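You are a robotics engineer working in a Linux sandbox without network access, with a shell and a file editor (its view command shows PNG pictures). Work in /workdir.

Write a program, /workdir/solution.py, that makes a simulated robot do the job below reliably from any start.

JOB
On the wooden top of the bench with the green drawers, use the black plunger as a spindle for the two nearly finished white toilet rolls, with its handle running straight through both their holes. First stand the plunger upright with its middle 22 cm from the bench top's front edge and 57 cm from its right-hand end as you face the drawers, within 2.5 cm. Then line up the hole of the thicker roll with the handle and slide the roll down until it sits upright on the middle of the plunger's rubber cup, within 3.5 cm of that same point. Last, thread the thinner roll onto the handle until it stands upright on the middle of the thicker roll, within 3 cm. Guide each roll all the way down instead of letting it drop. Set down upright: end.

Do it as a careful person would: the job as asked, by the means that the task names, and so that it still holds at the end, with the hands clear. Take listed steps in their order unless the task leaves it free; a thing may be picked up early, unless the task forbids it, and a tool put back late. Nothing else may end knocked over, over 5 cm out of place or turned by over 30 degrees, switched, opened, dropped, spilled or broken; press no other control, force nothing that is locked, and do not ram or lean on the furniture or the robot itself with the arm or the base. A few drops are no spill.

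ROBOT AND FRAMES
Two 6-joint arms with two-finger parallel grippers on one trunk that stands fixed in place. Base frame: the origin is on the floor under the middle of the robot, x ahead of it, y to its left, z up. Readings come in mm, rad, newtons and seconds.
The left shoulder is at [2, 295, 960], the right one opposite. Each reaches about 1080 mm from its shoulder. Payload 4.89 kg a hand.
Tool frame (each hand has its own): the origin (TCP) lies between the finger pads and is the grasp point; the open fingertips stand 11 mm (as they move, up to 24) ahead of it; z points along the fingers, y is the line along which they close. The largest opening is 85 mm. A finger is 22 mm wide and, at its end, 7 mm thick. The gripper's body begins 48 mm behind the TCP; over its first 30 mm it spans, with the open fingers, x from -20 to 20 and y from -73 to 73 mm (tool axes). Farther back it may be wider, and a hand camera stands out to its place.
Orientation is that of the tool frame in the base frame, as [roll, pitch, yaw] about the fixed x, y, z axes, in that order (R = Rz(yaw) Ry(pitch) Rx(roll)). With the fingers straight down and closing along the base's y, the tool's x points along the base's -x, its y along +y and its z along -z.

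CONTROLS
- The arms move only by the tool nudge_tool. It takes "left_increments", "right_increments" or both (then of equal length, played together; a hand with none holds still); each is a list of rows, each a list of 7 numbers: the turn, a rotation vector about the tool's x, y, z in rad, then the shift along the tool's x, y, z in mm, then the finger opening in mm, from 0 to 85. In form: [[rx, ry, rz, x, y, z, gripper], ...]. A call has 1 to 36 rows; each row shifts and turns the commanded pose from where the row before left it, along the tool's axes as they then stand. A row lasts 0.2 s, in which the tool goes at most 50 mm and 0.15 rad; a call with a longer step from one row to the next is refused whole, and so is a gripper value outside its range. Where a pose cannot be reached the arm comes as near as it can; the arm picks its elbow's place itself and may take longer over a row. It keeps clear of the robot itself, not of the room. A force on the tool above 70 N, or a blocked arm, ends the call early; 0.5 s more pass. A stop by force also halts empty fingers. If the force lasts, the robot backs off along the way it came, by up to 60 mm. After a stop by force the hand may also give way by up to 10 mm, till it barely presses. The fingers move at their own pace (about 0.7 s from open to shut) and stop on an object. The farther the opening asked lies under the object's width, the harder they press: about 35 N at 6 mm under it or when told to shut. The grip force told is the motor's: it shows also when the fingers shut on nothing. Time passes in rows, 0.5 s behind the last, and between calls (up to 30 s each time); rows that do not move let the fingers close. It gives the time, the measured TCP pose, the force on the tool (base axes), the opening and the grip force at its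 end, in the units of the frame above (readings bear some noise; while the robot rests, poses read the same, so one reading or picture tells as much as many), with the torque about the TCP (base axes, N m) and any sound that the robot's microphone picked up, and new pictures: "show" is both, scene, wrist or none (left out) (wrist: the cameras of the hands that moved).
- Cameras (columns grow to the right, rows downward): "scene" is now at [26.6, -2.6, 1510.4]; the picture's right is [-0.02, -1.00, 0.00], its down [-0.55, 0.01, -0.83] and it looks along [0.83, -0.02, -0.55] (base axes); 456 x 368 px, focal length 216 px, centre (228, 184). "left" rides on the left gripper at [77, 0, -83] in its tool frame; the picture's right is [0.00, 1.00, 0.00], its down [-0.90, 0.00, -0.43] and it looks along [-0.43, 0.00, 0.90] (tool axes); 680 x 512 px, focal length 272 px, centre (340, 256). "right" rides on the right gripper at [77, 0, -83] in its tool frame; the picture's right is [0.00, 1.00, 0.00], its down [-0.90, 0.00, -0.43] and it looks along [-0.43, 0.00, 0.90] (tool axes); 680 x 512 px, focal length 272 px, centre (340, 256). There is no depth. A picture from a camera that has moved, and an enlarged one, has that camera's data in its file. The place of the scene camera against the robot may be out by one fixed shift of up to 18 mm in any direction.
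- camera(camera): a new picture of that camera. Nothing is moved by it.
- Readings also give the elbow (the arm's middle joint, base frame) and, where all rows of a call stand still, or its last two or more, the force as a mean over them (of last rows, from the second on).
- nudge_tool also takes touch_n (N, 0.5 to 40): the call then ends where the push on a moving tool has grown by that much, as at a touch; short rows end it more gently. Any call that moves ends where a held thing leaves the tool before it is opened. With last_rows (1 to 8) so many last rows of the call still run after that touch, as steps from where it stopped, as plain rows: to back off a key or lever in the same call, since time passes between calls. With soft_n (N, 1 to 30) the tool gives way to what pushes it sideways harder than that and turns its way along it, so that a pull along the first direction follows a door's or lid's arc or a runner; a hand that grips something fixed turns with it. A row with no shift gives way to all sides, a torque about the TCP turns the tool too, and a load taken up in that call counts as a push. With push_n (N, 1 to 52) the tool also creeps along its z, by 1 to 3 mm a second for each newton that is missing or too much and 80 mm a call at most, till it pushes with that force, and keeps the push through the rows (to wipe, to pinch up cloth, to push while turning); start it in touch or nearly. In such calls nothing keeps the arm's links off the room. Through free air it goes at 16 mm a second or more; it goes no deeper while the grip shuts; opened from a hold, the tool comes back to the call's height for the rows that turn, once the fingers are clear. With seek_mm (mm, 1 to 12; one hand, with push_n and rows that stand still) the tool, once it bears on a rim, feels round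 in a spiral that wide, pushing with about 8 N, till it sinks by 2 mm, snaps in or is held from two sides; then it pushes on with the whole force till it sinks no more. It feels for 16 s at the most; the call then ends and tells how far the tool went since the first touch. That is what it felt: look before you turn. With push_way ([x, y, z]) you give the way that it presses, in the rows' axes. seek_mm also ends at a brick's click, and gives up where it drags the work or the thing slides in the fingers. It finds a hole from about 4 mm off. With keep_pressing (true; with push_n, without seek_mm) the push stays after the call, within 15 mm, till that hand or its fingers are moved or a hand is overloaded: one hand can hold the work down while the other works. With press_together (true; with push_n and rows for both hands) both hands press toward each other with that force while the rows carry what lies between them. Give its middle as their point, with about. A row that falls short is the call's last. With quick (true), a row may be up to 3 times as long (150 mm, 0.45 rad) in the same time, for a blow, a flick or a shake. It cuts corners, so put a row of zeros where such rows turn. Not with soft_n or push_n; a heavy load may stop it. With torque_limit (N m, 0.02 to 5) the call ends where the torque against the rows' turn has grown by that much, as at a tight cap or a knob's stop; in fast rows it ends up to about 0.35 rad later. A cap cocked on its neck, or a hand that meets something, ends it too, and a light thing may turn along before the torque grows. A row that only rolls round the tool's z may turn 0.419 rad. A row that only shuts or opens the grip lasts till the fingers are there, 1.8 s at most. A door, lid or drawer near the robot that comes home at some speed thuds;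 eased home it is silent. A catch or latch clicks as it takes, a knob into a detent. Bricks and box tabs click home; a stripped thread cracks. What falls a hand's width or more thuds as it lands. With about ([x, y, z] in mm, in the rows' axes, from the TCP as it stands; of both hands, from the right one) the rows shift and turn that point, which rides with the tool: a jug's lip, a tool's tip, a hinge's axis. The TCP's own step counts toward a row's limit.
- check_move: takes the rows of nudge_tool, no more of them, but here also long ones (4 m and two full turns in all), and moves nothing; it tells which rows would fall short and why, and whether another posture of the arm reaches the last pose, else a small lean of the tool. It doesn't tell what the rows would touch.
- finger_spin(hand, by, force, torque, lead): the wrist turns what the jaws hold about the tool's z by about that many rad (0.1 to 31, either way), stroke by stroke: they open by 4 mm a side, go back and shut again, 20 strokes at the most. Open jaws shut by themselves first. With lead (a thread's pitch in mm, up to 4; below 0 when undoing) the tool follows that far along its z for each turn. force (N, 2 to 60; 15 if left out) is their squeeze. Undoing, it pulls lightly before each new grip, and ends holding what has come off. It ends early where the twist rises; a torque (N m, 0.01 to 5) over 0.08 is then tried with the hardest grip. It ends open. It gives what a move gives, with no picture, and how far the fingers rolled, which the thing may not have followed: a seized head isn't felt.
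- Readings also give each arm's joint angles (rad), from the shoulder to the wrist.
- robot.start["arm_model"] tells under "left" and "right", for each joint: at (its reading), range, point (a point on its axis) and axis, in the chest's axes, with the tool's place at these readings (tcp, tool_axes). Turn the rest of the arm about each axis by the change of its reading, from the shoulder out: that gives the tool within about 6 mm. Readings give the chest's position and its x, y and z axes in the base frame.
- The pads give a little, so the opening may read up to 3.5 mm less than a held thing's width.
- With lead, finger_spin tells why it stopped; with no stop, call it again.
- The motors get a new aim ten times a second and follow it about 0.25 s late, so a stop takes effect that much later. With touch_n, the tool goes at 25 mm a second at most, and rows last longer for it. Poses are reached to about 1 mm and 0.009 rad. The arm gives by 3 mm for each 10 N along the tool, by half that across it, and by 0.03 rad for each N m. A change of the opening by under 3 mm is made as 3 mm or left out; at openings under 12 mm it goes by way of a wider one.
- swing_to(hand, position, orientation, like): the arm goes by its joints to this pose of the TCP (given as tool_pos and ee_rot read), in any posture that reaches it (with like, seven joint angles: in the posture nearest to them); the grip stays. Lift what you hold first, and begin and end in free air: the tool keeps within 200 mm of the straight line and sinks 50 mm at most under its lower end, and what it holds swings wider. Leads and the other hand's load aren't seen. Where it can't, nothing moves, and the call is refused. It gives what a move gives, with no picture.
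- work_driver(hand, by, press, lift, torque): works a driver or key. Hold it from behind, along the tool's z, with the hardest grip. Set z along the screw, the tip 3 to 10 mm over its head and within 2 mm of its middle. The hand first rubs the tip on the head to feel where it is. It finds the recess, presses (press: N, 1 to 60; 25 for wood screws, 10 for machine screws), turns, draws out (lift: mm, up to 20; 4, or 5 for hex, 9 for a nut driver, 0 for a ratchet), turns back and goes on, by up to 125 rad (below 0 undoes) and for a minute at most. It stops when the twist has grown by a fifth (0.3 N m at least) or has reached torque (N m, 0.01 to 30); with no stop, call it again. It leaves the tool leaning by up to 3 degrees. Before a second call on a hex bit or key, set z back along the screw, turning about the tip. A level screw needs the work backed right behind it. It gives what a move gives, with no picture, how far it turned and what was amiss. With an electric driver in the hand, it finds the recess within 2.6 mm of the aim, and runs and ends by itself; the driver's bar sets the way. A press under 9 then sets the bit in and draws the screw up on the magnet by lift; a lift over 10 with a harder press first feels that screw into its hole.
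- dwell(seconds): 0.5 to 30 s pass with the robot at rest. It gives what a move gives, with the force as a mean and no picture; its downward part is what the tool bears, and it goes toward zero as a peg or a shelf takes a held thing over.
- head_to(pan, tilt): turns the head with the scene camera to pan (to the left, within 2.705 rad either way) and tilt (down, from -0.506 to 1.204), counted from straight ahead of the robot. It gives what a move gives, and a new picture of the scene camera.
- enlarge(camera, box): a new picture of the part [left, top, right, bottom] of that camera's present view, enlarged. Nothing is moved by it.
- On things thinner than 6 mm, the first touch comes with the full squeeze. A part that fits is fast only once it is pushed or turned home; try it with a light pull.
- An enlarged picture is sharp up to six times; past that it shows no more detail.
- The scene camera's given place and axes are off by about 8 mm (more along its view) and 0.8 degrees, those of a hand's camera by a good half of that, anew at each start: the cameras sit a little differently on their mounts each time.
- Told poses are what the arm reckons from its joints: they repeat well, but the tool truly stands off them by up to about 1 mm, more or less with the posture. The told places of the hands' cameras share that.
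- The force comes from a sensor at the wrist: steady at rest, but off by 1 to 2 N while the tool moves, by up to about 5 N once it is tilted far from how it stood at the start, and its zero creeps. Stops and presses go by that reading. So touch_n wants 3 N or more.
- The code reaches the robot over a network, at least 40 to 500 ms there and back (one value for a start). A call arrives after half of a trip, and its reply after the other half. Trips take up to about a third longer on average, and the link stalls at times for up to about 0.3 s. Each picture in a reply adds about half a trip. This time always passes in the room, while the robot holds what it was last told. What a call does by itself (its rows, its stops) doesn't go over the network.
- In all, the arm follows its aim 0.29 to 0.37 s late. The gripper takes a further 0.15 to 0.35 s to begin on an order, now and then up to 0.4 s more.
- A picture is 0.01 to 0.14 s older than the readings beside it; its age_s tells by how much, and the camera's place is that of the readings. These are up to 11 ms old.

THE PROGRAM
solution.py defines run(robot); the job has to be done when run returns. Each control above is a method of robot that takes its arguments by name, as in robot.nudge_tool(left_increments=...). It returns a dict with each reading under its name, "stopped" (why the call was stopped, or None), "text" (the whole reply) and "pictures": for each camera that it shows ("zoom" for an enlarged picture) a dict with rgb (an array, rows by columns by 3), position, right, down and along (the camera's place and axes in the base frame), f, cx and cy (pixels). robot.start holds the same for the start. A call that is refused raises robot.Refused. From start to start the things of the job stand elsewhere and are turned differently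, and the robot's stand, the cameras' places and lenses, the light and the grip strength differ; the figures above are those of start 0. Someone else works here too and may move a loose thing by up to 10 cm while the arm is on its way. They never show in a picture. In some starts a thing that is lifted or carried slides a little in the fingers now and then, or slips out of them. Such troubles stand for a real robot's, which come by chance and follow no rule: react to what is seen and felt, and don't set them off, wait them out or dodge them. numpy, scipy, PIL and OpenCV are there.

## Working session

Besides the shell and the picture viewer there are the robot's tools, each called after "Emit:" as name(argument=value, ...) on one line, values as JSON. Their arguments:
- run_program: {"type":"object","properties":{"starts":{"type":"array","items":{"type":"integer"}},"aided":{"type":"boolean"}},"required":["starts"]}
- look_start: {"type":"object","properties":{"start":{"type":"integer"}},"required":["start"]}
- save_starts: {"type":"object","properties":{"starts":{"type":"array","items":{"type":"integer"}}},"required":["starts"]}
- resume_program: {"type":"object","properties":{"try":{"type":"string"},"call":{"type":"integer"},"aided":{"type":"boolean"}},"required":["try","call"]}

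Start 0 reads:
time: 0.0
left_tool_pos: [364.5, 132.5, 1473.7]
left_ee_rot: [3.142, 0.0, -3.141]
left_ft_force: [0.0, 0.0, 0.0]
left_wrist_torque: [0.0, 0.0, 0.0]
left_finger_gap: 85.1
left_grasp_force: 0.0
left_joint angles: [0.431, 0.267, 0.0, 0.223, 0.49, 1.571, 0.431]
left_elbow: [159.1, 366.7, 1370.0]
right_tool_pos: [326.4, -209.1, 1473.8]
right_ee_rot: [3.14, 0.002, 3.14]
right_ft_force: [0.0, 0.0, 0.0]
right_wrist_torque: [0.0, 0.0, 0.0]
right_finger_gap: 85.1
right_grasp_force: 0.0
right_joint angles: [0.264, 0.003, 0.0, 0.564, 0.569, 1.569, 0.265]
right_elbow: [58.7, -412.9, 1385.0]
chest position: [0.1, 0.1, 959.8]
chest axes: [[1.0, -0.0004, 0.0], [0.0004, 1.0, 0.0], [0.0, 0.0, 1.0]]
head pan, tilt: [-0.023, 0.585]
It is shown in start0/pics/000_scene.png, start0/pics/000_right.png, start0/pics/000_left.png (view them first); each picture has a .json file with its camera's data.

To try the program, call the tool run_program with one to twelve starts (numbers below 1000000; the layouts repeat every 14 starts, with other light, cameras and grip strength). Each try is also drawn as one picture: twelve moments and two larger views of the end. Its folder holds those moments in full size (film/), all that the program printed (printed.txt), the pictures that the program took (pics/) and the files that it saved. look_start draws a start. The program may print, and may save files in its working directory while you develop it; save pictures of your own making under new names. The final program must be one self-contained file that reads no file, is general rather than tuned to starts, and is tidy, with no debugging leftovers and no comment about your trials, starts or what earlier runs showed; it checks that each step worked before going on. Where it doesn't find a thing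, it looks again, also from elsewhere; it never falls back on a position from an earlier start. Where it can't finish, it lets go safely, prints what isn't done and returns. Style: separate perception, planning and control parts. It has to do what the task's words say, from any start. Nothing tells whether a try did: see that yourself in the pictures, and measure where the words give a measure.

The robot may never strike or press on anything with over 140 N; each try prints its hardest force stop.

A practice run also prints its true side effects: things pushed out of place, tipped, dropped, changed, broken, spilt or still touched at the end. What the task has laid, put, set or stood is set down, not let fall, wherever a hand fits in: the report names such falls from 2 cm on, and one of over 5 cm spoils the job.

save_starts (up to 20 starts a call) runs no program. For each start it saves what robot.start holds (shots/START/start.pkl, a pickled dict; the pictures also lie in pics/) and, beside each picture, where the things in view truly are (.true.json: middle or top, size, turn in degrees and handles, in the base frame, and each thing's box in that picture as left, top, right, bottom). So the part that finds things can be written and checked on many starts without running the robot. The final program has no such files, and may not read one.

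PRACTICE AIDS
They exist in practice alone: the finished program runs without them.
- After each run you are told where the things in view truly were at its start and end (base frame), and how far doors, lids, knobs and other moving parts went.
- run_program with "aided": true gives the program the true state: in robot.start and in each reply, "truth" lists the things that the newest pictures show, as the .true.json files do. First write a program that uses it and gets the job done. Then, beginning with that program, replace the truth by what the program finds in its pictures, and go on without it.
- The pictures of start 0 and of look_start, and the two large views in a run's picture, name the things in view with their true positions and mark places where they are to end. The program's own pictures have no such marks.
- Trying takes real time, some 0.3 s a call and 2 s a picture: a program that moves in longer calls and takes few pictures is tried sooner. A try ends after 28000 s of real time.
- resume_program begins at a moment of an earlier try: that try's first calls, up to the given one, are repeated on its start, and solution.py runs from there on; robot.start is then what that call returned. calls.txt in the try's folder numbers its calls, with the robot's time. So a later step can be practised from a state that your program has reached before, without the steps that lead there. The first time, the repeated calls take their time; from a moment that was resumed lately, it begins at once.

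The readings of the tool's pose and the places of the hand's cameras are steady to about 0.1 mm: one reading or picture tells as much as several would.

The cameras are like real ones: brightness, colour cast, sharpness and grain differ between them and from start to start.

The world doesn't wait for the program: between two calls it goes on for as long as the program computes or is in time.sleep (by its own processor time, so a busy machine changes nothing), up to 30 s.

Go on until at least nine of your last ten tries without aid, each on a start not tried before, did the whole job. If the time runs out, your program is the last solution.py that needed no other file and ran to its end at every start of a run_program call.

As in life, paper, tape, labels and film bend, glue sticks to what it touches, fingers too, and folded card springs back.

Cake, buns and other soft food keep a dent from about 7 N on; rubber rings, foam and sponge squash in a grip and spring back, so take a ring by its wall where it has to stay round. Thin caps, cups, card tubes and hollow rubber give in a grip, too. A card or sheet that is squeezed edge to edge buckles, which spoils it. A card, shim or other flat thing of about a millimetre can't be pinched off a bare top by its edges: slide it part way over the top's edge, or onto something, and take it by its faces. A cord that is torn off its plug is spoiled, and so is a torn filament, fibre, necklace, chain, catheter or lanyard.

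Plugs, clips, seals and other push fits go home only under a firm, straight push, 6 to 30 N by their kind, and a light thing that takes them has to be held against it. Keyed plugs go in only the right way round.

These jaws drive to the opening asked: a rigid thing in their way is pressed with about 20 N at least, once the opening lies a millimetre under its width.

```bash
cd /workdir; ls -laR . | head -50; cat start0/pics/*.json; python3 -c "import sys,numpy,scipy,cv2;print(sys.version,numpy.__version__,scipy.__version__,cv2.__version__)"; nproc; free -g
```

```text
.:
total 16
drwxr-xr-x  4 agent agent 4096 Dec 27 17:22 .
drwxr-xr-x 22 root  root  4096 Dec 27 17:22 ..
drwxr-xr-x  2 agent agent 4096 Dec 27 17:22 pics
drwxr-xr-x  3 agent agent 4096 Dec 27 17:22 start0

./pics:
total 8
drwxr-xr-x 2 agent agent 4096 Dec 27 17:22 .
drwxr-xr-x 4 agent agent 4096 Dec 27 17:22 ..

./start0:
total 12
drwxr-xr-x 3 agent agent 4096 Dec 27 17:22 .
drwxr-xr-x 4 agent agent 4096 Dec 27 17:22 ..
drwxr-xr-x 2 agent agent 4096 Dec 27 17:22 pics

./start0/pics:
total 1164
drwxr-xr-x 2 agent agent   4096 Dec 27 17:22 .
drwxr-xr-x 3 agent agent   4096 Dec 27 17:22 ..
-rw-r--r-- 1 agent agent    193 Jan  1  1970 000_left.json
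-rw-r--r-- 1 agent agent 454406 Jan  1  1970 000_left.png
-rw-r--r-- 1 agent agent    194 Jan  1  1970 000_right.json
-rw-r--r-- 1 agent agent 449021 Jan  1  1970 000_right.png
-rw-r--r-- 1 agent agent    193 Jan  1  1970 000_scene.json
-rw-r--r-- 1 agent agent 265875 Jan  1  1970 000_scene.png
{"position": [287.3, 132.8, 1556.2], "right": [0.0016, 1.0, 0.0003], "down": [0.9028, -0.0016, 0.4299], "along": [0.4299, -0.0004, -0.9028], "f": 272.0, "cx": 340.0, "cy": 256.0, "age_s": 0.04}{"position": [249.6, -208.9, 1556.8], "right": [0.0022, 1.0, 0.0019], "down": [0.9025, -0.0027, 0.4307], "along": [0.4307, 0.0008, -0.9025], "f": 272.0, "cx": 340.0, "cy": 256.0, "age_s": 0.035}{"position": [26.6, -2.6, 1510.4], "right": [-0.0236, -0.9997, 0.0], "down": [-0.552, 0.013, -0.8337], "along": [0.8335, -0.0197, -0.5522], "f": 215.6, "cx": 228.0, "cy": 184.0, "age_s": 0.041}3.13.15 (main, Aug  5 2026, 12:25:43) [GCC 15.3.0] 2.3.5 1.16.1 4.12.0
2
               total        used        free      shared  buff/cache   available
Mem:               3           0           3           0           0           3
Swap:              0           0           0
```

View /workdir/start0/pics/000_scene.png

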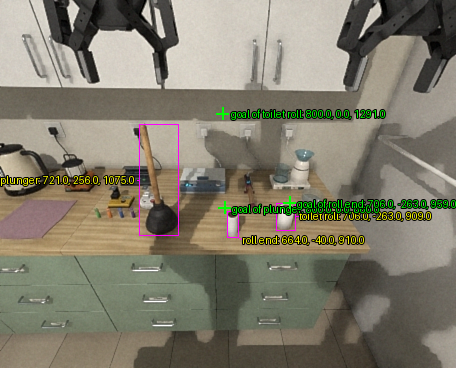

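View /workdir/start0/pics/000_right.png

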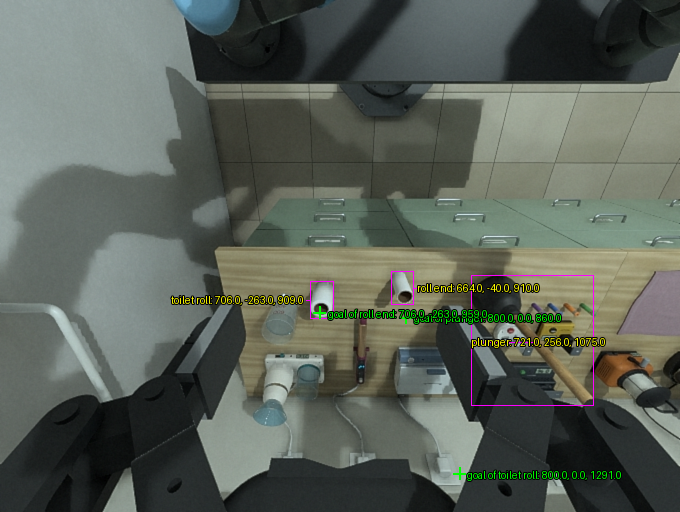

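View /workdir/start0/pics/000_left.png

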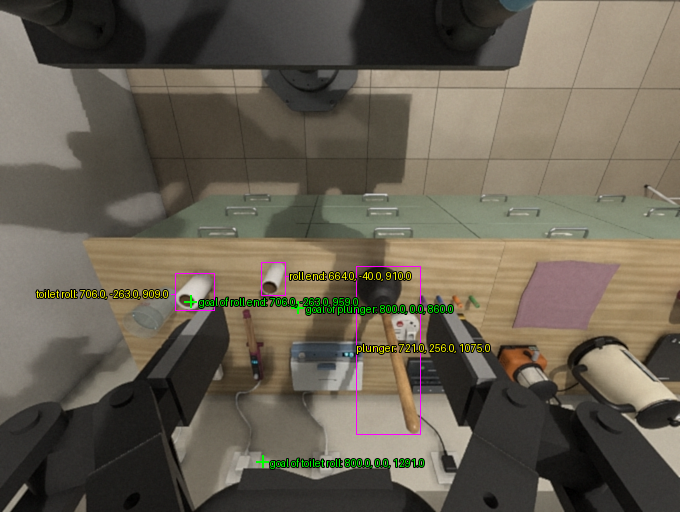

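Emit:
save_starts(starts=[0,1,2,3,4,5,6,7,8,9,10,11,12,13])

```text
shots/0: start.pkl, pics/000_scene.true.json, pics/000_right.true.json, pics/000_left.true.json
shots/1: start.pkl, pics/000_scene.true.json, pics/000_right.true.json, pics/000_left.true.json
shots/2: start.pkl, pics/000_scene.true.json, pics/000_right.true.json, pics/000_left.true.json
shots/3: start.pkl, pics/000_scene.true.json, pics/000_right.true.json, pics/000_left.true.json
shots/4: start.pkl, pics/000_scene.true.json, pics/000_right.true.json, pics/000_left.true.json
shots/5: start.pkl, pics/000_scene.true.json, pics/000_right.true.json, pics/000_left.true.json
shots/6: start.pkl, pics/000_scene.true.json, pics/000_right.true.json, pics/000_left.true.json
shots/7: start.pkl, pics/000_scene.true.json, pics/000_right.true.json, pics/000_left.true.json
shots/8: start.pkl, pics/000_scene.true.json, pics/000_right.true.json, pics/000_left.true.json
shots/9: start.pkl, pics/000_scene.true.json, pics/000_right.true.json, pics/000_left.true.json
shots/10: start.pkl, pics/000_scene.true.json, pics/000_right.true.json, pics/000_left.true.json
shots/11: start.pkl, pics/000_scene.true.json, pics/000_right.true.json, pics/000_left.true.json
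shots/12: start.pkl, pics/000_scene.true.json, pics/000_right.true.json, pics/000_left.true.json
shots/13: start.pkl, pics/000_scene.true.json, pics/000_right.true.json, pics/000_left.true.json
```

```bash
cd /workdir; ls shots/0/pics; cat shots/0/pics/000_scene.true.json; echo; python3 -c "
import pickle
d=pickle.load(open('shots/0/start.pkl','rb'))
for k,v in d.items():
    if k=='pictures':
        for c,p in v.items(): print(c,{a:(b if a!='rgb' else b.shape) for a,b in p.items()})
    else: print(k,':',v)
"
python3 - <<'E'
import json
for s in range(14):
    t=json.load(open(f'/workdir/shots/{s}/pics/000_scene.true.json'))
    print(s,json.dumps(t))
E
```

```text
000_left.json
000_left.png
000_left.true.json
000_right.json
000_right.png
000_right.true.json
000_scene.json
000_scene.png
000_scene.true.json
{"time_s": 0.0, "things": [{"name": "plunger", "centre": [721.0, 256.0, 1075.0], "size": [135.0, 135.0, 430.0], "yaw": 92.0, "tilt": 0, "foot_top_z": [860.0, 1290.0], "handles": [[721.0, 256.0, 1182.0]], "box": [139, 124, 178, 235]}, {"name": "care bench", "top": [869.0, 600.0, 860.0], "size": [2280.0, 540.0], "yaw": -90.0}, {"name": "toilet roll", "centre": [706.0, -263.0, 909.0], "size": [60.0, 60.0, 98.0], "yaw": 135.0, "tilt": 0, "foot_top_z": [860.0, 958.0], "box": [276, 203, 295, 230]}, {"name": "roll end", "centre": [664.0, -40.0, 910.0], "size": [43.0, 43.0, 100.0], "yaw": 138.0, "tilt": 0, "foot_top_z": [860.0, 960.0], "box": [227, 211, 238, 237]}]}
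stopped : None
text : time: 0.0
left_tool_pos: [364.5, 132.5, 1473.7]
left_ee_rot: [3.142, 0.0, -3.141]
left_ft_force: [0.0, 0.0, 0.0]
left_wrist_torque: [0.0, 0.0, 0.0]
left_finger_gap: 85.1
left_grasp_force: 0.0
left_joint angles: [0.431, 0.267, 0.0, 0.223, 0.49, 1.571, 0.431]
left_elbow: [159.1, 366.7, 1370.0]
right_tool_pos: [326.4, -209.1, 1473.8]
right_ee_rot: [3.14, 0.002, 3.14]
right_ft_force: [0.0, 0.0, 0.0]
right_wrist_torque: [0.0, 0.0, 0.0]
right_finger_gap: 85.1
right_grasp_force: 0.0
right_joint angles: [0.264, 0.003, 0.0, 0.564, 0.569, 1.569, 0.265]
right_elbow: [58.7, -412.9, 1385.0]
chest position: [0.1, 0.1, 959.8]
chest axes: [[1.0, -0.0004, 0.0], [0.0004, 1.0, 0.0], [0.0, 0.0, 1.0]]
head pan, tilt: [-0.023, 0.585]
time : 0.0
left_tool_pos : [364.5, 132.5, 1473.7]
left_ee_rot : [3.142, 0.0, -3.141]
left_ft_force : [0.0, 0.0, 0.0]
left_wrist_torque : [0.0, 0.0, 0.0]
left_finger_gap : 85.1
left_grasp_force : 0.0
left_joint angles : [0.431, 0.267, 0.0, 0.223, 0.49, 1.571, 0.431]
left_elbow : [159.1, 366.7, 1370.0]
right_tool_pos : [326.4, -209.1, 1473.8]
right_ee_rot : [3.14, 0.002, 3.14]
right_ft_force : [0.0, 0.0, 0.0]
right_wrist_torque : [0.0, 0.0, 0.0]
right_finger_gap : 85.1
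right_grasp_force : 0.0
right_joint angles : [0.264, 0.003, 0.0, 0.564, 0.569, 1.569, 0.265]
right_elbow : [58.7, -412.9, 1385.0]
chest position : [0.1, 0.1, 959.8]
chest axes : [[1.0, -0.0004, 0.0], [0.0004, 1.0, 0.0], [0.0, 0.0, 1.0]]
head pan, tilt : [-0.023, 0.585]
scene {'position': array([  26.6,   -2.6, 1510.4]), 'right': array([-0.0236, -0.9997,  0.    ]), 'down': array([-0.552 ,  0.013 , -0.8337]), 'along': array([ 0.8335, -0.0197, -0.5522]), 'f': 215.6, 'cx': 228.0, 'cy': 184.0, 'age_s': 0.041, 'rgb': (368, 456, 3)}
right {'position': array([ 249.6, -208.9, 1556.8]), 'right': array([0.0022, 1.    , 0.0019]), 'down': array([ 0.9025, -0.0027,  0.4307]), 'along': array([ 4.307e-01,  8.000e-04, -9.025e-01]), 'f': 272.0, 'cx': 340.0, 'cy': 256.0, 'age_s': 0.035, 'rgb': (512, 680, 3)}
left {'position': array([ 287.3,  132.8, 1556.2]), 'right': array([1.6e-03, 1.0e+00, 3.0e-04]), 'down': array([ 0.9028, -0.0016,  0.4299]), 'along': array([ 4.299e-01, -4.000e-04, -9.028e-01]), 'f': 272.0, 'cx': 340.0, 'cy': 256.0, 'age_s': 0.04, 'rgb': (512, 680, 3)}
arm_model : {'left': {'at': [0.43057, 0.26651, 0.0, 0.2241, 0.49096, 1.5708, 0.43022], 'range': [[-2.96706, 2.96706], [-1.65806, 1.95477], [0.0, 0.0], [0.03491, 2.86234], [-1.15192, 4.76475], [-2.96706, 2.96706], [-3.05433, 3.05433]], 'point': [[60.0, 420.0, 0.0], [2.4, 294.6, 0.0], [2.4, 294.6, 0.0], [158.8, 366.9, 410.0], [326.7, 289.8, 755.8], [273.6, 174.4, 755.8], [364.5, 132.6, 655.8]], 'axis': [[0.0, 0.0, -1.0], [0.4174, 0.9087, 0.0], [0.0, 0.0, 0.0], [0.4174, 0.9087, 0.0], [-0.4174, -0.9087, 0.0], [0.9087, -0.4174, 0.0004], [-0.0004, 0.0002, 1.0]], 'slides': [False, False, False, False, False, False, False], 'tcp': [364.6, 132.6, 513.7], 'tool_axes': [[-1.0, 0.0004, -0.0004], [0.0004, 1.0, -0.0002], [0.0004, -0.0002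, -1.0]]}, 'right': {'at': [0.26372, 0.00349, 0.0, 0.56357, 0.56845, 1.56957, 0.26459], 'range': [[-2.96706, 2.96706], [-1.65806, 1.95477], [0.0, 0.0], [0.03491, 2.86234], [-1.15192, 4.76475], [-2.96706, 2.96706], [-3.05433, 3.05433]], 'point': [[60.0, -420.0, 0.0], [24.0, -286.8, 0.0], [24.0, -286.8, 0.0], [59.6, -412.9, 425.0], [262.8, -358.0, 755.7], [229.7, -235.4, 755.7], [326.4, -209.2, 655.8]], 'axis': [[0.0, 0.0, 1.0], [-0.2606, 0.9654, 0.0], [0.0, 0.0, 0.0], [-0.2606, 0.9654, 0.0], [0.2606, -0.9654, 0.0], [-0.9654, -0.2606, -0.0014], [0.0011, 0.0015, -1.0]], 'slides': [False, False, False, False, False, False, False], 'tcp': [326.5, -208.9, 513.8], 'tool_axes': [[-1.0, 0.0009, -0.0011], [0.0009, 1.0, 0.0015], [0.0011, 0.0015, -1.0]]}}
0 {"time_s": 0.0, "things": [{"name": "plunger", "centre": [721.0, 256.0, 1075.0], "size": [135.0, 135.0, 430.0], "yaw": 92.0, "tilt": 0, "foot_top_z": [860.0, 1290.0], "handles": [[721.0, 256.0, 1182.0]], "box": [139, 124, 178, 235]}, {"name": "care bench", "top": [869.0, 600.0, 860.0], "size": [2280.0, 540.0], "yaw": -90.0}, {"name": "toilet roll", "centre": [706.0, -263.0, 909.0], "size": [60.0, 60.0, 98.0], "yaw": 135.0, "tilt": 0, "foot_top_z": [860.0, 958.0], "box": [276, 203, 295, 230]}, {"name": "roll end", "centre": [664.0, -40.0, 910.0], "size": [43.0, 43.0, 100.0], "yaw": 138.0, "tilt": 0, "foot_top_z": [860.0, 960.0], "box": [227, 211, 238, 237]}]}
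1 {"time_s": 0.0, "things": [{"name": "plunger", "centre": [718.0, 189.0, 1075.0], "size": [135.0, 135.0, 430.0], "yaw": 84.0, "tilt": 0, "foot_top_z": [860.0, 1290.0], "handles": [[718.0, 189.0, 1182.0]], "box": [139, 172, 173, 264]}, {"name": "care bench", "top": [869.0, 600.0, 860.0], "size": [2280.0, 540.0], "yaw": -90.0}, {"name": "toilet roll", "centre": [625.0, -212.0, 909.0], "size": [60.0, 60.0, 98.0], "yaw": -32.0, "tilt": 0, "foot_top_z": [860.0, 958.0], "box": [236, 236, 250, 260]}, {"name": "roll end", "centre": [662.0, -45.0, 910.0], "size": [43.0, 43.0, 100.0], "yaw": -42.0, "tilt": 0, "foot_top_z": [860.0, 960.0], "box": [202, 236, 212, 258]}]}
2 {"time_s": 0.0, "things": [{"name": "plunger", "centre": [730.0, 190.0, 1075.0], "size": [135.0, 135.0, 430.0], "yaw": 180.0, "tilt": 0, "foot_top_z": [860.0, 1290.0], "handles": [[730.0, 190.0, 1182.0]], "box": [174, 123, 204, 211]}, {"name": "care bench", "top": [869.0, 600.0, 860.0], "size": [2280.0, 540.0], "yaw": -90.0}, {"name": "toilet roll", "centre": [649.0, -306.0, 909.0], "size": [60.0, 60.0, 98.0], "yaw": -63.0, "tilt": 0, "foot_top_z": [860.0, 958.0], "box": [280, 192, 296, 215]}, {"name": "roll end", "centre": [683.0, -39.0, 910.0], "size": [43.0, 43.0, 100.0], "yaw": -68.0, "tilt": 0, "foot_top_z": [860.0, 960.0], "box": [229, 190, 238, 210]}, {"name": "battery", "centre": [760.0, 390.0, 885.0], "size": [14.0, 14.0, 50.0], "yaw": 180.0, "tilt": 0, "foot_top_z": [860.0, 910.0]}]}
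3 {"time_s": 0.0, "things": [{"name": "plunger", "centre": [718.0, 286.0, 1075.0], "size": [135.0, 135.0, 430.0], "yaw": -2.0, "tilt": 0, "foot_top_z": [860.0, 1290.0], "handles": [[718.0, 286.0, 1182.0]], "box": [162, 127, 194, 220]}, {"name": "care bench", "top": [869.0, 600.0, 860.0], "size": [2280.0, 540.0], "yaw": -90.0}, {"name": "toilet roll", "centre": [691.0, -190.0, 909.0], "size": [60.0, 60.0, 98.0], "yaw": -107.0, "tilt": 0, "foot_top_z": [860.0, 958.0], "box": [268, 199, 283, 223]}, {"name": "roll end", "centre": [668.0, -68.0, 910.0], "size": [43.0, 43.0, 100.0], "yaw": -131.0, "tilt": 0, "foot_top_z": [860.0, 960.0], "box": [245, 202, 256, 224]}]}
4 {"time_s": 0.0, "things": [{"name": "plunger", "centre": [796.0, 177.0, 1075.0], "size": [135.0, 135.0, 430.0], "yaw": 21.0, "tilt": 0, "foot_top_z": [860.0, 1290.0], "handles": [[796.0, 177.0, 1182.0]], "box": [180, 143, 205, 227]}, {"name": "care bench", "top": [919.0, 600.0, 860.0], "size": [2280.0, 540.0], "yaw": -90.0}, {"name": "toilet roll", "centre": [746.0, -252.0, 909.0], "size": [60.0, 60.0, 98.0], "yaw": -46.0, "tilt": 0, "foot_top_z": [860.0, 958.0], "box": [265, 206, 280, 227]}, {"name": "roll end", "centre": [730.0, -50.0, 910.0], "size": [43.0, 43.0, 100.0], "yaw": 180.0, "tilt": 0, "foot_top_z": [860.0, 960.0], "box": [230, 209, 238, 229]}]}
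5 {"time_s": 0.0, "things": [{"name": "plunger", "centre": [718.0, 287.0, 1075.0], "size": [135.0, 135.0, 430.0], "yaw": -91.0, "tilt": 0, "foot_top_z": [860.0, 1290.0], "handles": [[718.0, 287.0, 1182.0]], "box": [157, 128, 189, 224]}, {"name": "care bench", "top": [869.0, 650.0, 860.0], "size": [2280.0, 540.0], "yaw": -90.0}, {"name": "toilet roll", "centre": [852.0, -282.0, 909.0], "size": [60.0, 60.0, 98.0], "yaw": 93.0, "tilt": 0, "foot_top_z": [860.0, 958.0], "box": [278, 184, 292, 205]}, {"name": "roll end", "centre": [680.0, 0.0, 910.0], "size": [43.0, 43.0, 100.0], "yaw": 180.0, "tilt": 0, "foot_top_z": [860.0, 960.0], "box": [227, 203, 237, 225]}]}
6 {"time_s": 0.0, "things": [{"name": "plunger", "centre": [730.0, 190.0, 1075.0], "size": [135.0, 135.0, 430.0], "yaw": 180.0, "tilt": 0, "foot_top_z": [860.0, 1290.0], "handles": [[730.0, 190.0, 1182.0]], "box": [133, 131, 174, 230]}, {"name": "care bench", "top": [869.0, 600.0, 860.0], "size": [2280.0, 540.0], "yaw": -90.0}, {"name": "toilet roll", "centre": [823.0, -232.0, 909.0], "size": [60.0, 60.0, 98.0], "yaw": 107.0, "tilt": 0, "foot_top_z": [860.0, 958.0], "box": [235, 181, 246, 202]}, {"name": "roll end", "centre": [680.0, -50.0, 910.0], "size": [43.0, 43.0, 100.0], "yaw": 180.0, "tilt": 0, "foot_top_z": [860.0, 960.0], "box": [204, 202, 214, 224]}]}
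7 {"time_s": 0.0, "things": [{"name": "plunger", "centre": [730.0, 240.0, 1075.0], "size": [135.0, 135.0, 430.0], "yaw": 180.0, "tilt": 0, "foot_top_z": [860.0, 1290.0], "handles": [[730.0, 240.0, 1182.0]], "box": [167, 171, 194, 260]}, {"name": "care bench", "top": [869.0, 650.0, 860.0], "size": [2280.0, 540.0], "yaw": -90.0}, {"name": "toilet roll", "centre": [672.0, -338.0, 909.0], "size": [60.0, 60.0, 98.0], "yaw": 96.0, "tilt": 0, "foot_top_z": [860.0, 958.0], "box": [290, 237, 306, 262]}, {"name": "roll end", "centre": [680.0, 0.0, 910.0], "size": [43.0, 43.0, 100.0], "yaw": 180.0, "tilt": 0, "foot_top_z": [860.0, 960.0], "box": [222, 238, 232, 260]}]}
8 {"time_s": 0.0, "things": [{"name": "plunger", "centre": [780.0, 190.0, 1075.0], "size": [135.0, 135.0, 430.0], "yaw": 180.0, "tilt": 0, "foot_top_z": [860.0, 1290.0], "handles": [[780.0, 190.0, 1182.0]], "box": [155, 122, 190, 226]}, {"name": "care bench", "top": [919.0, 600.0, 860.0], "size": [2280.0, 540.0], "yaw": -90.0}, {"name": "toilet roll", "centre": [856.0, -283.0, 909.0], "size": [60.0, 60.0, 98.0], "yaw": -68.0, "tilt": 0, "foot_top_z": [860.0, 958.0], "box": [266, 182, 281, 205]}, {"name": "roll end", "centre": [746.0, -63.0, 910.0], "size": [43.0, 43.0, 100.0], "yaw": -91.0, "tilt": 0, "foot_top_z": [860.0, 960.0], "box": [225, 198, 235, 221]}]}
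9 {"time_s": 0.0, "things": [{"name": "plunger", "centre": [730.0, 240.0, 1075.0], "size": [135.0, 135.0, 430.0], "yaw": 180.0, "tilt": 0, "foot_top_z": [860.0, 1290.0], "handles": [[730.0, 240.0, 1182.0]], "box": [171, 157, 200, 244]}, {"name": "care bench", "top": [869.0, 650.0, 860.0], "size": [2280.0, 540.0], "yaw": -90.0}, {"name": "toilet roll", "centre": [651.0, -247.0, 909.0], "size": [60.0, 60.0, 98.0], "yaw": 91.0, "tilt": 0, "foot_top_z": [860.0, 958.0], "box": [277, 224, 292, 249]}, {"name": "roll end", "centre": [668.0, -1.0, 910.0], "size": [43.0, 43.0, 100.0], "yaw": -43.0, "tilt": 0, "foot_top_z": [860.0, 960.0], "box": [228, 224, 237, 246]}]}
10 {"time_s": 0.0, "things": [{"name": "plunger", "centre": [730.0, 290.0, 1075.0], "size": [135.0, 135.0, 430.0], "yaw": 180.0, "tilt": 0, "foot_top_z": [860.0, 1290.0], "handles": [[730.0, 290.0, 1182.0]], "box": [168, 128, 197, 220]}, {"name": "care bench", "top": [869.0, 700.0, 860.0], "size": [2280.0, 540.0], "yaw": -90.0}, {"name": "toilet roll", "centre": [634.0, -250.0, 909.0], "size": [60.0, 60.0, 98.0], "yaw": -90.0, "tilt": 0, "foot_top_z": [860.0, 958.0], "box": [287, 211, 306, 236]}, {"name": "roll end", "centre": [680.0, 50.0, 910.0], "size": [43.0, 43.0, 100.0], "yaw": 180.0, "tilt": 0, "foot_top_z": [860.0, 960.0], "box": [225, 202, 234, 223]}]}
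11 {"time_s": 0.0, "things": [{"name": "plunger", "centre": [782.0, 171.0, 1075.0], "size": [135.0, 135.0, 430.0], "yaw": -68.0, "tilt": 0, "foot_top_z": [860.0, 1290.0], "handles": [[782.0, 171.0, 1182.0]], "box": [147, 134, 182, 226]}, {"name": "care bench", "top": [919.0, 600.0, 860.0], "size": [2280.0, 540.0], "yaw": -90.0}, {"name": "toilet roll", "centre": [721.0, -214.0, 909.0], "size": [60.0, 60.0, 98.0], "yaw": -110.0, "tilt": 0, "foot_top_z": [860.0, 958.0], "box": [239, 199, 251, 221]}, {"name": "roll end", "centre": [730.0, -50.0, 910.0], "size": [43.0, 43.0, 100.0], "yaw": 180.0, "tilt": 0, "foot_top_z": [860.0, 960.0], "box": [207, 201, 217, 222]}]}
12 {"time_s": 0.0, "things": [{"name": "plunger", "centre": [730.0, 140.0, 1075.0], "size": [135.0, 135.0, 430.0], "yaw": 180.0, "tilt": 0, "foot_top_z": [860.0, 1290.0], "handles": [[730.0, 140.0, 1182.0]], "box": [170, 161, 198, 250]}, {"name": "care bench", "top": [869.0, 550.0, 860.0], "size": [2280.0, 540.0], "yaw": -90.0}, {"name": "toilet roll", "centre": [664.0, -281.0, 909.0], "size": [60.0, 60.0, 98.0], "yaw": -92.0, "tilt": 0, "foot_top_z": [860.0, 958.0], "box": [263, 224, 277, 248]}, {"name": "roll end", "centre": [674.0, -91.0, 910.0], "size": [43.0, 43.0, 100.0], "yaw": 61.0, "tilt": 0, "foot_top_z": [860.0, 960.0], "box": [226, 226, 235, 248]}]}
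13 {"time_s": 0.0, "things": [{"name": "plunger", "centre": [716.0, 176.0, 1075.0], "size": [135.0, 135.0, 430.0], "yaw": -85.0, "tilt": 0, "foot_top_z": [860.0, 1290.0], "handles": [[716.0, 176.0, 1182.0]], "box": [158, 135, 191, 234]}, {"name": "care bench", "top": [869.0, 600.0, 860.0], "size": [2280.0, 540.0], "yaw": -90.0}, {"name": "toilet roll", "centre": [835.0, -263.0, 909.0], "size": [60.0, 60.0, 98.0], "yaw": -9.0, "tilt": 0, "foot_top_z": [860.0, 958.0], "box": [256, 187, 269, 208]}, {"name": "roll end", "centre": [680.0, -50.0, 910.0], "size": [43.0, 43.0, 100.0], "yaw": 180.0, "tilt": 0, "foot_top_z": [860.0, 960.0], "box": [219, 207, 229, 230]}]}
```

```bash
cd /workdir; python3 - <<'E'
import pickle,numpy as np,cv2
from PIL import Image
ims=[]
for s in range(14):
    d=pickle.load(open(f'shots/{s}/start.pkl','rb'))
    im=d['scene']['rgb']
    print(s,im.shape,d['scene']['f'],d['scene']['position'],d['head pan, tilt'],d['left_tool_pos'],d['left_ee_rot'],d['right_tool_pos'],d['right_ee_rot'],d['left']['f'],d['right']['f'],d['left']['rgb'].shape,d['chest position'])
    ims.append(cv2.resize(im,(456,368)))
ims+= [np.zeros_like(ims[0])]*2
M=np.vstack([np.hstack(ims[i*4:i*4+4]) for i in range(4)])
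Image.fromarray(M).save('pics/m_scene.png')
E
```

```text
Traceback (most recent call last):
  File "<stdin>", line 6, in <module>
KeyError: 'scene'
```

View /workdir/pics/m_scene.png

```text
The path /workdir/pics/m_scene.png does not exist. Please provide a valid path.
```

```bash
cd /workdir; python3 - <<'E'
import pickle,numpy as np,cv2
from PIL import Image
ims=[]
for s in range(14):
    d=pickle.load(open(f'shots/{s}/start.pkl','rb'))
    P=d['pictures']
    im=P['scene']['rgb']
    print(s,im.shape,P['scene']['f'],P['scene']['position'],d['head pan, tilt'],d['left_tool_pos'],d['left_ee_rot'],d['right_tool_pos'],d['right_ee_rot'],P['left']['f'],P['right']['f'],P['left']['rgb'].shape,d['chest position'])
    ims.append(cv2.resize(im,(456,368)))
ims+= [np.zeros_like(ims[0])]*2
M=np.vstack([np.hstack(ims[i*4:i*4+4]) for i in range(4)])
Image.fromarray(M).save('pics/m_scene.png')
E
```

```text
0 (368, 456, 3) 215.6 [  26.6   -2.6 1510.4] [-0.023, 0.585] [364.5, 132.5, 1473.7] [3.142, 0.0, -3.141] [326.4, -209.1, 1473.8] [3.14, 0.002, 3.14] 272.0 272.0 (512, 680, 3) [0.1, 0.1, 959.8]
1 (368, 456, 3) 175.3 [  30.   -22.7 1528.5] [-0.194, 0.428] [357.8, 149.2, 1473.9] [3.142, 0.0, 3.14] [356.5, -153.2, 1473.0] [-3.14, -0.002, 3.14] 272.0 272.0 (512, 680, 3) [0.0, 0.0, 960.1]
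2 (368, 456, 3) 175.2 [  24.7   -4.  1506.1] [-0.035, 0.623] [513.4, 282.4, 1229.9] [-3.142, 0.002, -3.14] [339.8, -187.2, 1474.0] [3.141, 0.002, 3.139] 272.0 272.0 (512, 680, 3) [-0.0, -0.1, 960.0]
3 (368, 456, 3) 183.2 [  26.1    4.4 1509.5] [0.04, 0.593] [357.2, 151.8, 1473.8] [3.141, 0.002, -3.141] [337.3, -191.9, 1473.8] [3.141, 0.0, 3.142] 272.0 272.0 (512, 680, 3) [0.1, -0.1, 960.2]
4 (368, 456, 3) 173.4 [ 2.9800e+01 -1.5000e+00  1.5196e+03] [-0.012, 0.504] [512.5, 281.6, 1229.6] [3.141, 0.0, 3.141] [334.0, -197.7, 1473.7] [3.142, 0.0, 3.14] 272.0 272.0 (512, 680, 3) [0.1, 0.2, 960.0]
5 (368, 456, 3) 187.0 [  27.2    3.  1512.2] [0.026, 0.569] [512.7, 282.1, 1229.8] [3.142, 0.0, -3.141] [341.8, -183.7, 1473.3] [3.142, -0.002, -3.142] 272.0 272.0 (512, 680, 3) [0.2, -0.1, 960.3]
6 (368, 456, 3) 185.0 [  24.5  -19.7 1509.5] [-0.176, 0.593] [370.5, 116.4, 1472.3] [3.14, 0.0, 3.14] [332.4, -200.8, 1473.4] [-3.14, -0.002, 3.141] 272.0 272.0 (512, 680, 3) [0.2, -0.1, 959.9]
7 (368, 456, 3) 174.8 [  32.6   -2.9 1531. ] [-0.024, 0.407] [369.4, 119.6, 1473.8] [3.141, 0.002, 3.142] [348.5, -170.7, 1473.7] [-3.141, 0.0, 3.14] 272.0 272.0 (512, 680, 3) [-0.1, -0.1, 959.9]
8 (368, 456, 3) 209.1 [  27.3   -8.  1512.9] [-0.07, 0.564] [365.4, 131.3, 1473.8] [-3.141, 0.0, -3.14] [357.4, -151.4, 1474.0] [-3.142, 0.0, 3.14] 272.0 272.0 (512, 680, 3) [0.0, -0.0, 960.2]
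9 (368, 456, 3) 177.9 [3.0900e+01 3.0000e-01 1.5234e+03] [0.003, 0.473] [512.6, 282.0, 1229.7] [3.142, 0.0, -3.142] [357.7, -150.4, 1473.6] [3.141, 0.0, 3.14] 272.0 272.0 (512, 680, 3) [-0.0, -0.1, 960.2]
10 (368, 456, 3) 185.5 [  26.4    9.  1510.8] [0.08, 0.581] [353.1, 161.6, 1473.5] [-3.142, 0.0, -3.141] [349.5, -169.2, 1473.0] [3.142, -0.003, 3.141] 272.0 272.0 (512, 680, 3) [-0.1, -0.1, 959.9]
11 (368, 456, 3) 181.1 [  26.3  -16.9 1513. ] [-0.148, 0.562] [362.7, 137.2, 1473.8] [-3.142, 0.0, -3.142] [338.7, -189.5, 1473.5] [-3.141, 0.0, -3.142] 272.0 272.0 (512, 680, 3) [0.2, -0.1, 960.1]
12 (368, 456, 3) 176.1 [  31.1  -10.9 1526.2] [-0.093, 0.449] [366.6, 127.4, 1473.7] [3.142, 0.0, 3.14] [321.8, -217.4, 1473.6] [-3.142, 0.0, 3.14] 272.0 272.0 (512, 680, 3) [0.1, -0.1, 960.0]
13 (368, 456, 3) 189.0 [  27.1   -8.9 1512.7] [-0.079, 0.565] [358.4, 148.4, 1473.7] [-3.141, 0.0, 3.14] [353.7, -159.2, 1473.5] [-3.141, 0.0, 3.14] 272.0 272.0 (512, 680, 3) [0.1, 0.1, 960.1]
```

View /workdir/pics/m_scene.png

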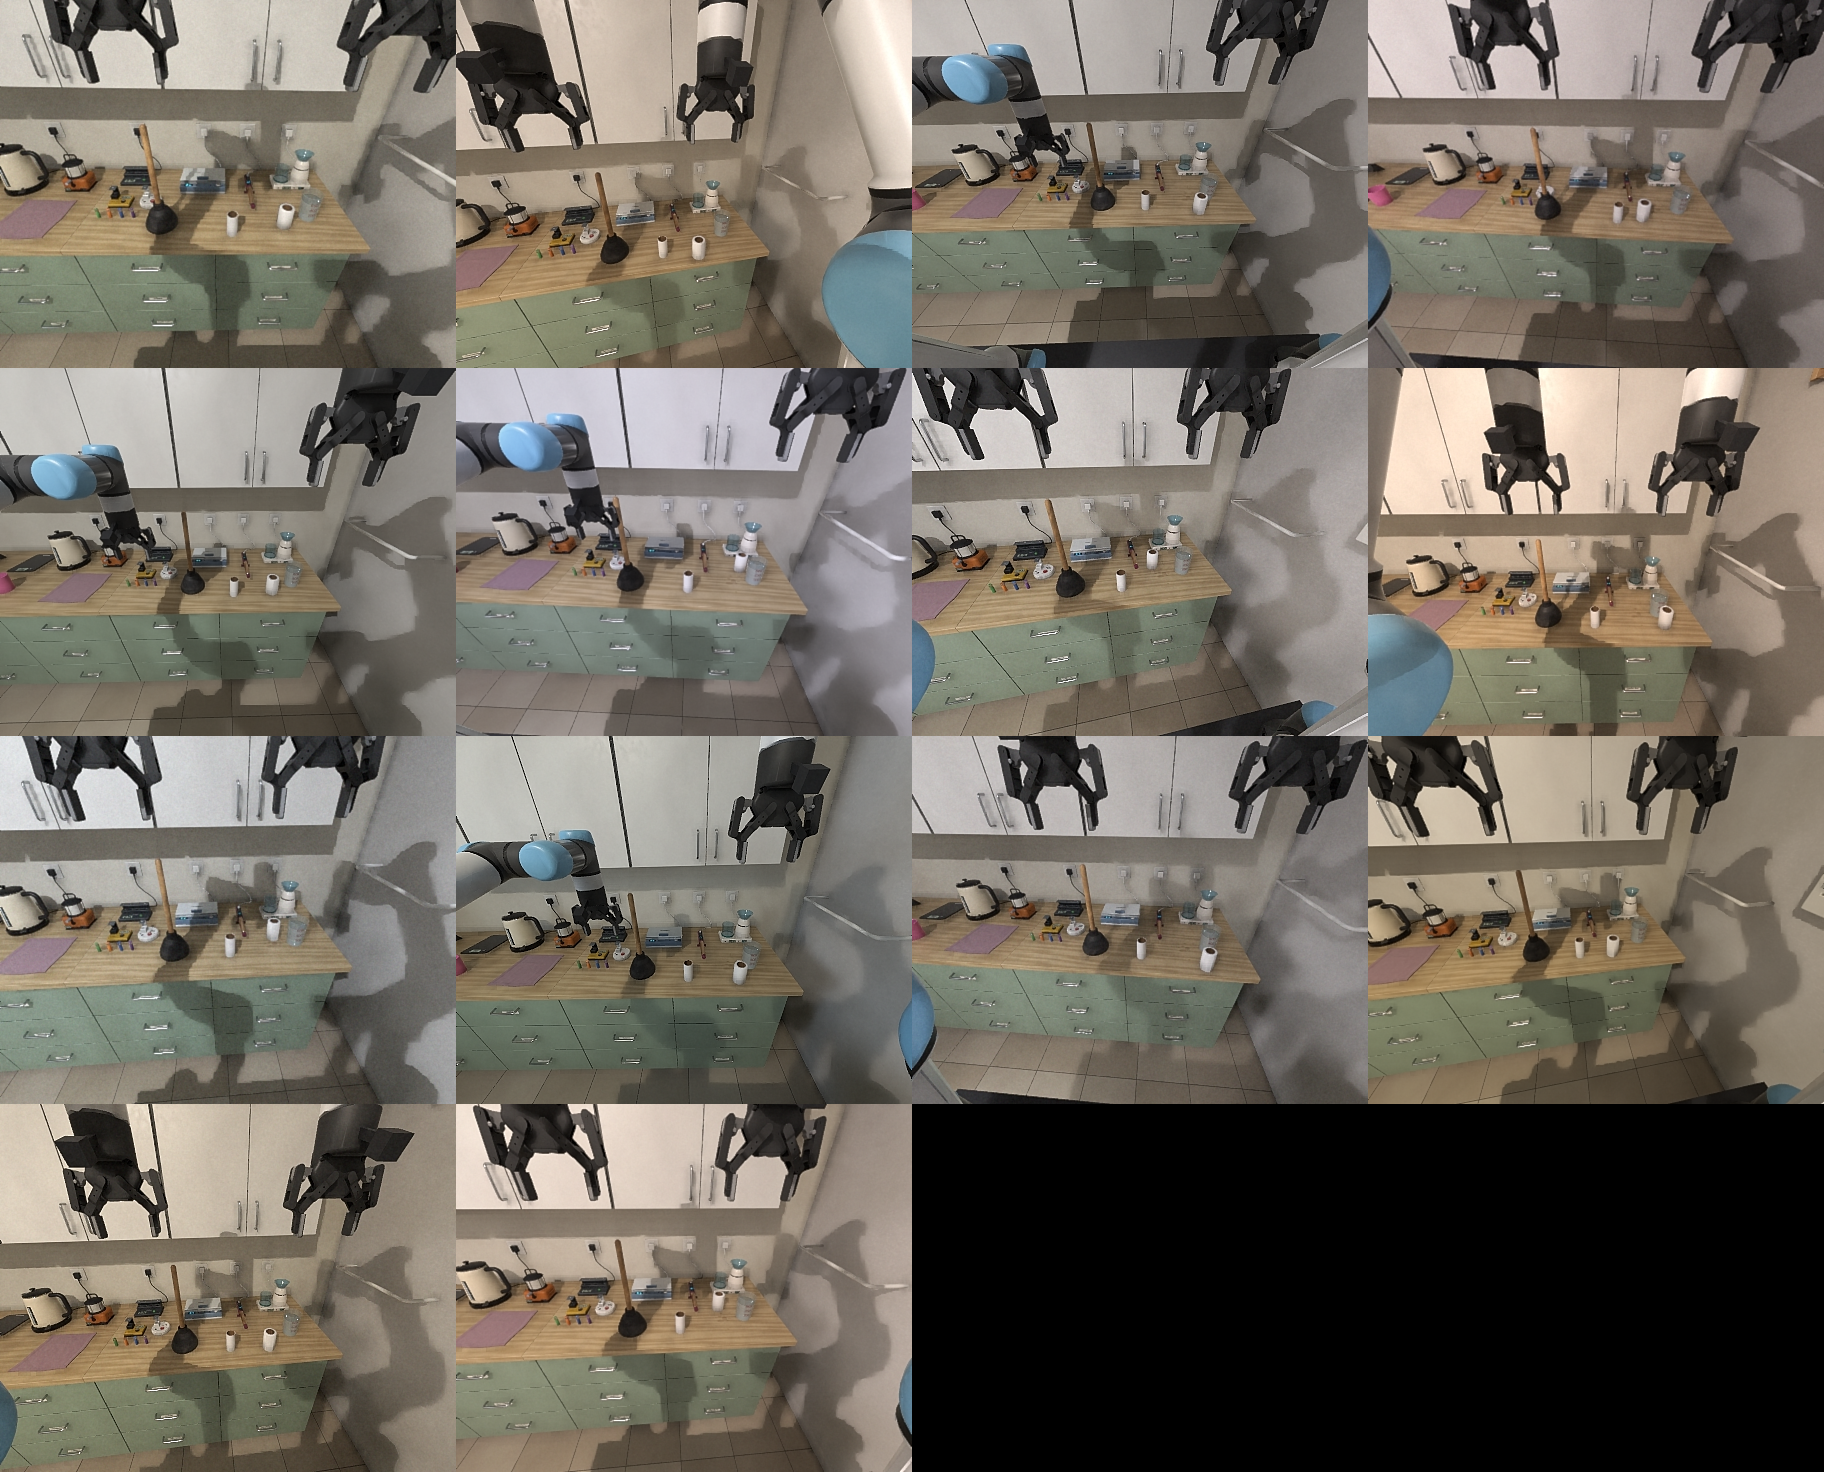

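```bash
cd /workdir; cat > solution.py <<'E'
import numpy as np, pickle
def run(robot):
    print(list(robot.start.keys()))
    print(robot.start.get('truth'))
    out=[]
    r=robot.enlarge(camera='scene',box=[120,115,200,245]); out.append(r['pictures']); print(r['text'])
    r=robot.enlarge(camera='scene',box=[215,140,335,245]); out.append(r['pictures'])
    r=robot.enlarge(camera='right',box=[250,260,430,400]); out.append(r['pictures'])
    r=robot.enlarge(camera='left',box=[330,250,450,440]); out.append(r['pictures'])
    r=robot.head_to(pan=0.0,tilt=0.0); out.append(r['pictures']); print(r['text'])
    for o in out:
        for c,p in o.items(): print(c,{a:(b if a!='rgb' else b.shape) for a,b in p.items()})
    print(robot.check_move(right_increments=[[0,0,0,-300,0,200,85]]))
E
```

```text
(no output)
```

Emit:
run_program(starts=[0], aided=true)

```text
start 0: the program ran to its end; ended at 2 s after 6 calls; force stops 0; side effects: none; picture: runs/002_start0/film.png
truly, at the start (base frame, mm): plunger middle [721.0, 256.0, 1075.0], turned 92.0 degrees; care bench top [869.0, 600.0, 860.0], turned -90.0 degrees; toilet roll middle [706.0, -263.0, 909.0], turned 135.0 degrees; roll end middle [664.0, -40.0, 910.0], turned 138.0 degrees
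truly, at the end (base frame, mm): plunger middle [721.0, 256.0, 1075.0], turned 92.0 degrees; care bench top [869.0, 600.0, 860.0], turned -90.0 degrees; toilet roll middle [706.0, -263.0, 909.0], turned 135.0 degrees; roll end middle [664.0, -40.0, 910.0], turned 138.0 degrees
int angles: [0.431, 0.267, 0.0, 0.223, 0.49, 1.571, 0.431]
left_elbow: [159.1, 366.7, 1370.0]
right_tool_pos: [326.5, -208.9, 1473.8]
right_ee_rot: [3.14, 0.002, 3.14]
right_ft_force: [0.3, 0.0, -0.1]
right_wrist_torque: [-0.01, 0.03, 0.0]
right_finger_gap: 85.1
right_grasp_force: 0.2
right_joint angles: [0.264, 0.003, 0.0, 0.564, 0.569, 1.569, 0.265]
right_elbow: [59.9, -412.9, 1385.1]
chest position: [0.1, 0.1, 959.8]
chest axes: [[1.0, 0.0, 0.0], [0.0, 1.0, 0.0], [0.0, 0.0, 1.0]]
head pan, tilt: [0.002, 0.002]
zoom {'position': array([  26.6,   -2.6, 1510.4]), 'right': array([-0.0232, -0.9997,  0.    ]), 'down': array([-0.552 ,  0.0128, -0.8337]), 'along': array([ 0.8335, -0.0193, -0.5522]), 'f': 610.3, 'cx': 420.5, 'cy': 195.3, 'age_s': 0.027, 'rgb': (368, 456, 3)}
zoom {'position': array([  26.6,   -2.6, 1510.4]), 'right': array([-0.0232, -0.9997,  0.    ]), 'down': array([-0.552 ,  0.0128, -0.8337]), 'along': array([ 0.8335, -0.0193, -0.5522]), 'f': 755.6, 'cx': 63.3, 'cy': 154.2, 'age_s': 0.044, 'rgb': (368, 456, 3)}
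zoom {'position': array([ 249.7, -208.8, 1556.8]), 'right': array([0.0018, 1.    , 0.002 ]), 'down': array([ 0.9026, -0.0024,  0.4305]), 'along': array([ 0.4305,  0.001 , -0.9026]), 'f': 994.6, 'cx': 340.0, 'cy': -14.6, 'age_s': 0.032, 'rgb': (512, 680, 3)}
zoom {'position': array([ 287.3,  133. , 1556.2]), 'right': array([1.1e-03, 1.0e+00, 2.0e-04]), 'down': array([ 0.9028, -0.0011,  0.4301]), 'along': array([ 4.301e-01, -3.000e-04, -9.028e-01]), 'f': 732.9, 'cx': 205.3, 'cy': 16.2, 'age_s': 0.027, 'rgb': (512, 680, 3)}
scene {'position': array([3.2500e+01, 2.0000e-01, 1.5798e+03]), 'right': array([ 0.0012, -1.    ,  0.    ]), 'down': array([-0.0014,  0.    , -1.    ]), 'along': array([ 1.    ,  0.0012, -0.0014]), 'f': 215.6, 'cx': 228.0, 'cy': 184.0, 'age_s': 0.054, 'rgb': (368, 456, 3)}
{'stopped': None, 'text': 'every row is in reach', 'every row is in reach': '', 'truth': [{'name': 'plunger', 'centre': [721.0, 256.0, 1075.0], 'size': [135.0, 135.0, 430.0], 'yaw': 92.0, 'tilt': 0, 'foot_top_z': [860.0, 1290.0], 'handles': [[721.0, 256.0, 1182.0]]}, {'name': 'care bench', 'top': [869.0, 600.0, 860.0], 'size': [2280.0, 540.0], 'yaw': -90.0}, {'name': 'toilet roll', 'centre': [706.0, -263.0, 909.0], 'size': [60.0, 60.0, 98.0], 'yaw': 135.0, 'tilt': 0, 'foot_top_z': [860.0, 958.0]}, {'name': 'roll end', 'centre': [664.0, -40.0, 910.0], 'size': [43.0, 43.0, 100.0], 'yaw': 138.0, 'tilt': 0, 'foot_top_z': [860.0, 960.0]}], 'pictures': {}}
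```

```bash
cd /workdir; ls -R runs/002_start0; cat runs/002_start0/calls.txt; head -c 1500 runs/002_start0/printed.txt; python3 - <<'E'
from PIL import Image
import glob
fs=sorted(glob.glob('/workdir/runs/002_start0/pics/*.png'))
print(fs)
fs=[f for f in fs if '000_' not in f]
M=Image.new('RGB',(1368,880))
x=0
sm=[f for f in fs if Image.open(f).size[0]==456]; bg=[f for f in fs if Image.open(f).size[0]==680]
for i,f in enumerate(sm): M.paste(Image.open(f),(456*i,0))
for i,f in enumerate(bg): M.paste(Image.open(f),(684*i,368))
M.save('/workdir/pics/m.png')
E
```

```text
runs/002_start0:
calls.txt
film
film.png
pics
printed.txt
solution.py

runs/002_start0/film:
00_0s.png
01_0s.png
02_0s.png
03_2s.png
04_2s.png
05_2s.png
06_2s.png
07_2s.png
08_2s.png
09_2s.png
10_2s.png
11_2s.png

runs/002_start0/pics:
000_left.json
000_left.png
000_right.json
000_right.png
000_scene.json
000_scene.png
001_zoom.json
001_zoom.png
002_zoom.json
002_zoom.png
003_zoom.json
003_zoom.png
004_zoom.json
004_zoom.png
005_scene.json
005_scene.png
1 0.1 s enlarge
2 0.3 s enlarge
3 0.4 s enlarge
4 0.6 s enlarge
5 2.2 s head_to
6 2.3 s check_move
['stopped', 'text', 'time', 'left_tool_pos', 'left_ee_rot', 'left_ft_force', 'left_wrist_torque', 'left_finger_gap', 'left_grasp_force', 'left_joint angles', 'left_elbow', 'right_tool_pos', 'right_ee_rot', 'right_ft_force', 'right_wrist_torque', 'right_finger_gap', 'right_grasp_force', 'right_joint angles', 'right_elbow', 'chest position', 'chest axes', 'head pan, tilt', 'truth', 'pictures', 'arm_model']
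[{'name': 'plunger', 'centre': [721.0, 256.0, 1075.0], 'size': [135.0, 135.0, 430.0], 'yaw': 92.0, 'tilt': 0, 'foot_top_z': [860.0, 1290.0], 'handles': [[721.0, 256.0, 1182.0]]}, {'name': 'care bench', 'top': [869.0, 600.0, 860.0], 'size': [2280.0, 540.0], 'yaw': -90.0}, {'name': 'toilet roll', 'centre': [706.0, -263.0, 909.0], 'size': [60.0, 60.0, 98.0], 'yaw': 135.0, 'tilt': 0, 'foot_top_z': [860.0, 958.0]}, {'name': 'roll end', 'centre': [664.0, -40.0, 910.0], 'size': [43.0, 43.0, 100.0], 'yaw': 138.0, 'tilt': 0, 'foot_top_z': [860.0, 960.0]}]
2.83 times; it has an f, cx and cy of its own
time: 2.2
left_tool_pos: [364.5, 132.6, 1473.7]
left_ee_rot: [3.142, 0.0, -3.141]
left_ft_force: [-0.2, 0.1, -0.2]
left_wrist_torque: [-0.01, -0.02, 0.0]
left_finger_gap: 85.1
left_grasp_force: 0.2
left_joint angles: [0.431, 0.267, 0.0, 0.223, 0.49, 1.571, 0.431]
left_elbow: [159.1, 366.7, 1370.0]
right_tool_pos: [326.5, -208.9, 1473.8]
right_ee_rot: [3.14, 0.002, 3.14]
right_ft_force: [0.3, 0.0, -0.1]
right_wrist_torque: [-0.01, 0.03, 0.0]
right_finger_gap: 85.1
right_grasp_force: 0.2
ri['/workdir/runs/002_start0/pics/000_left.png', '/workdir/runs/002_start0/pics/000_right.png', '/workdir/runs/002_start0/pics/000_scene.png', '/workdir/runs/002_start0/pics/001_zoom.png', '/workdir/runs/002_start0/pics/002_zoom.png', '/workdir/runs/002_start0/pics/003_zoom.png', '/workdir/runs/002_start0/pics/004_zoom.png', '/workdir/runs/002_start0/pics/005_scene.png']
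```

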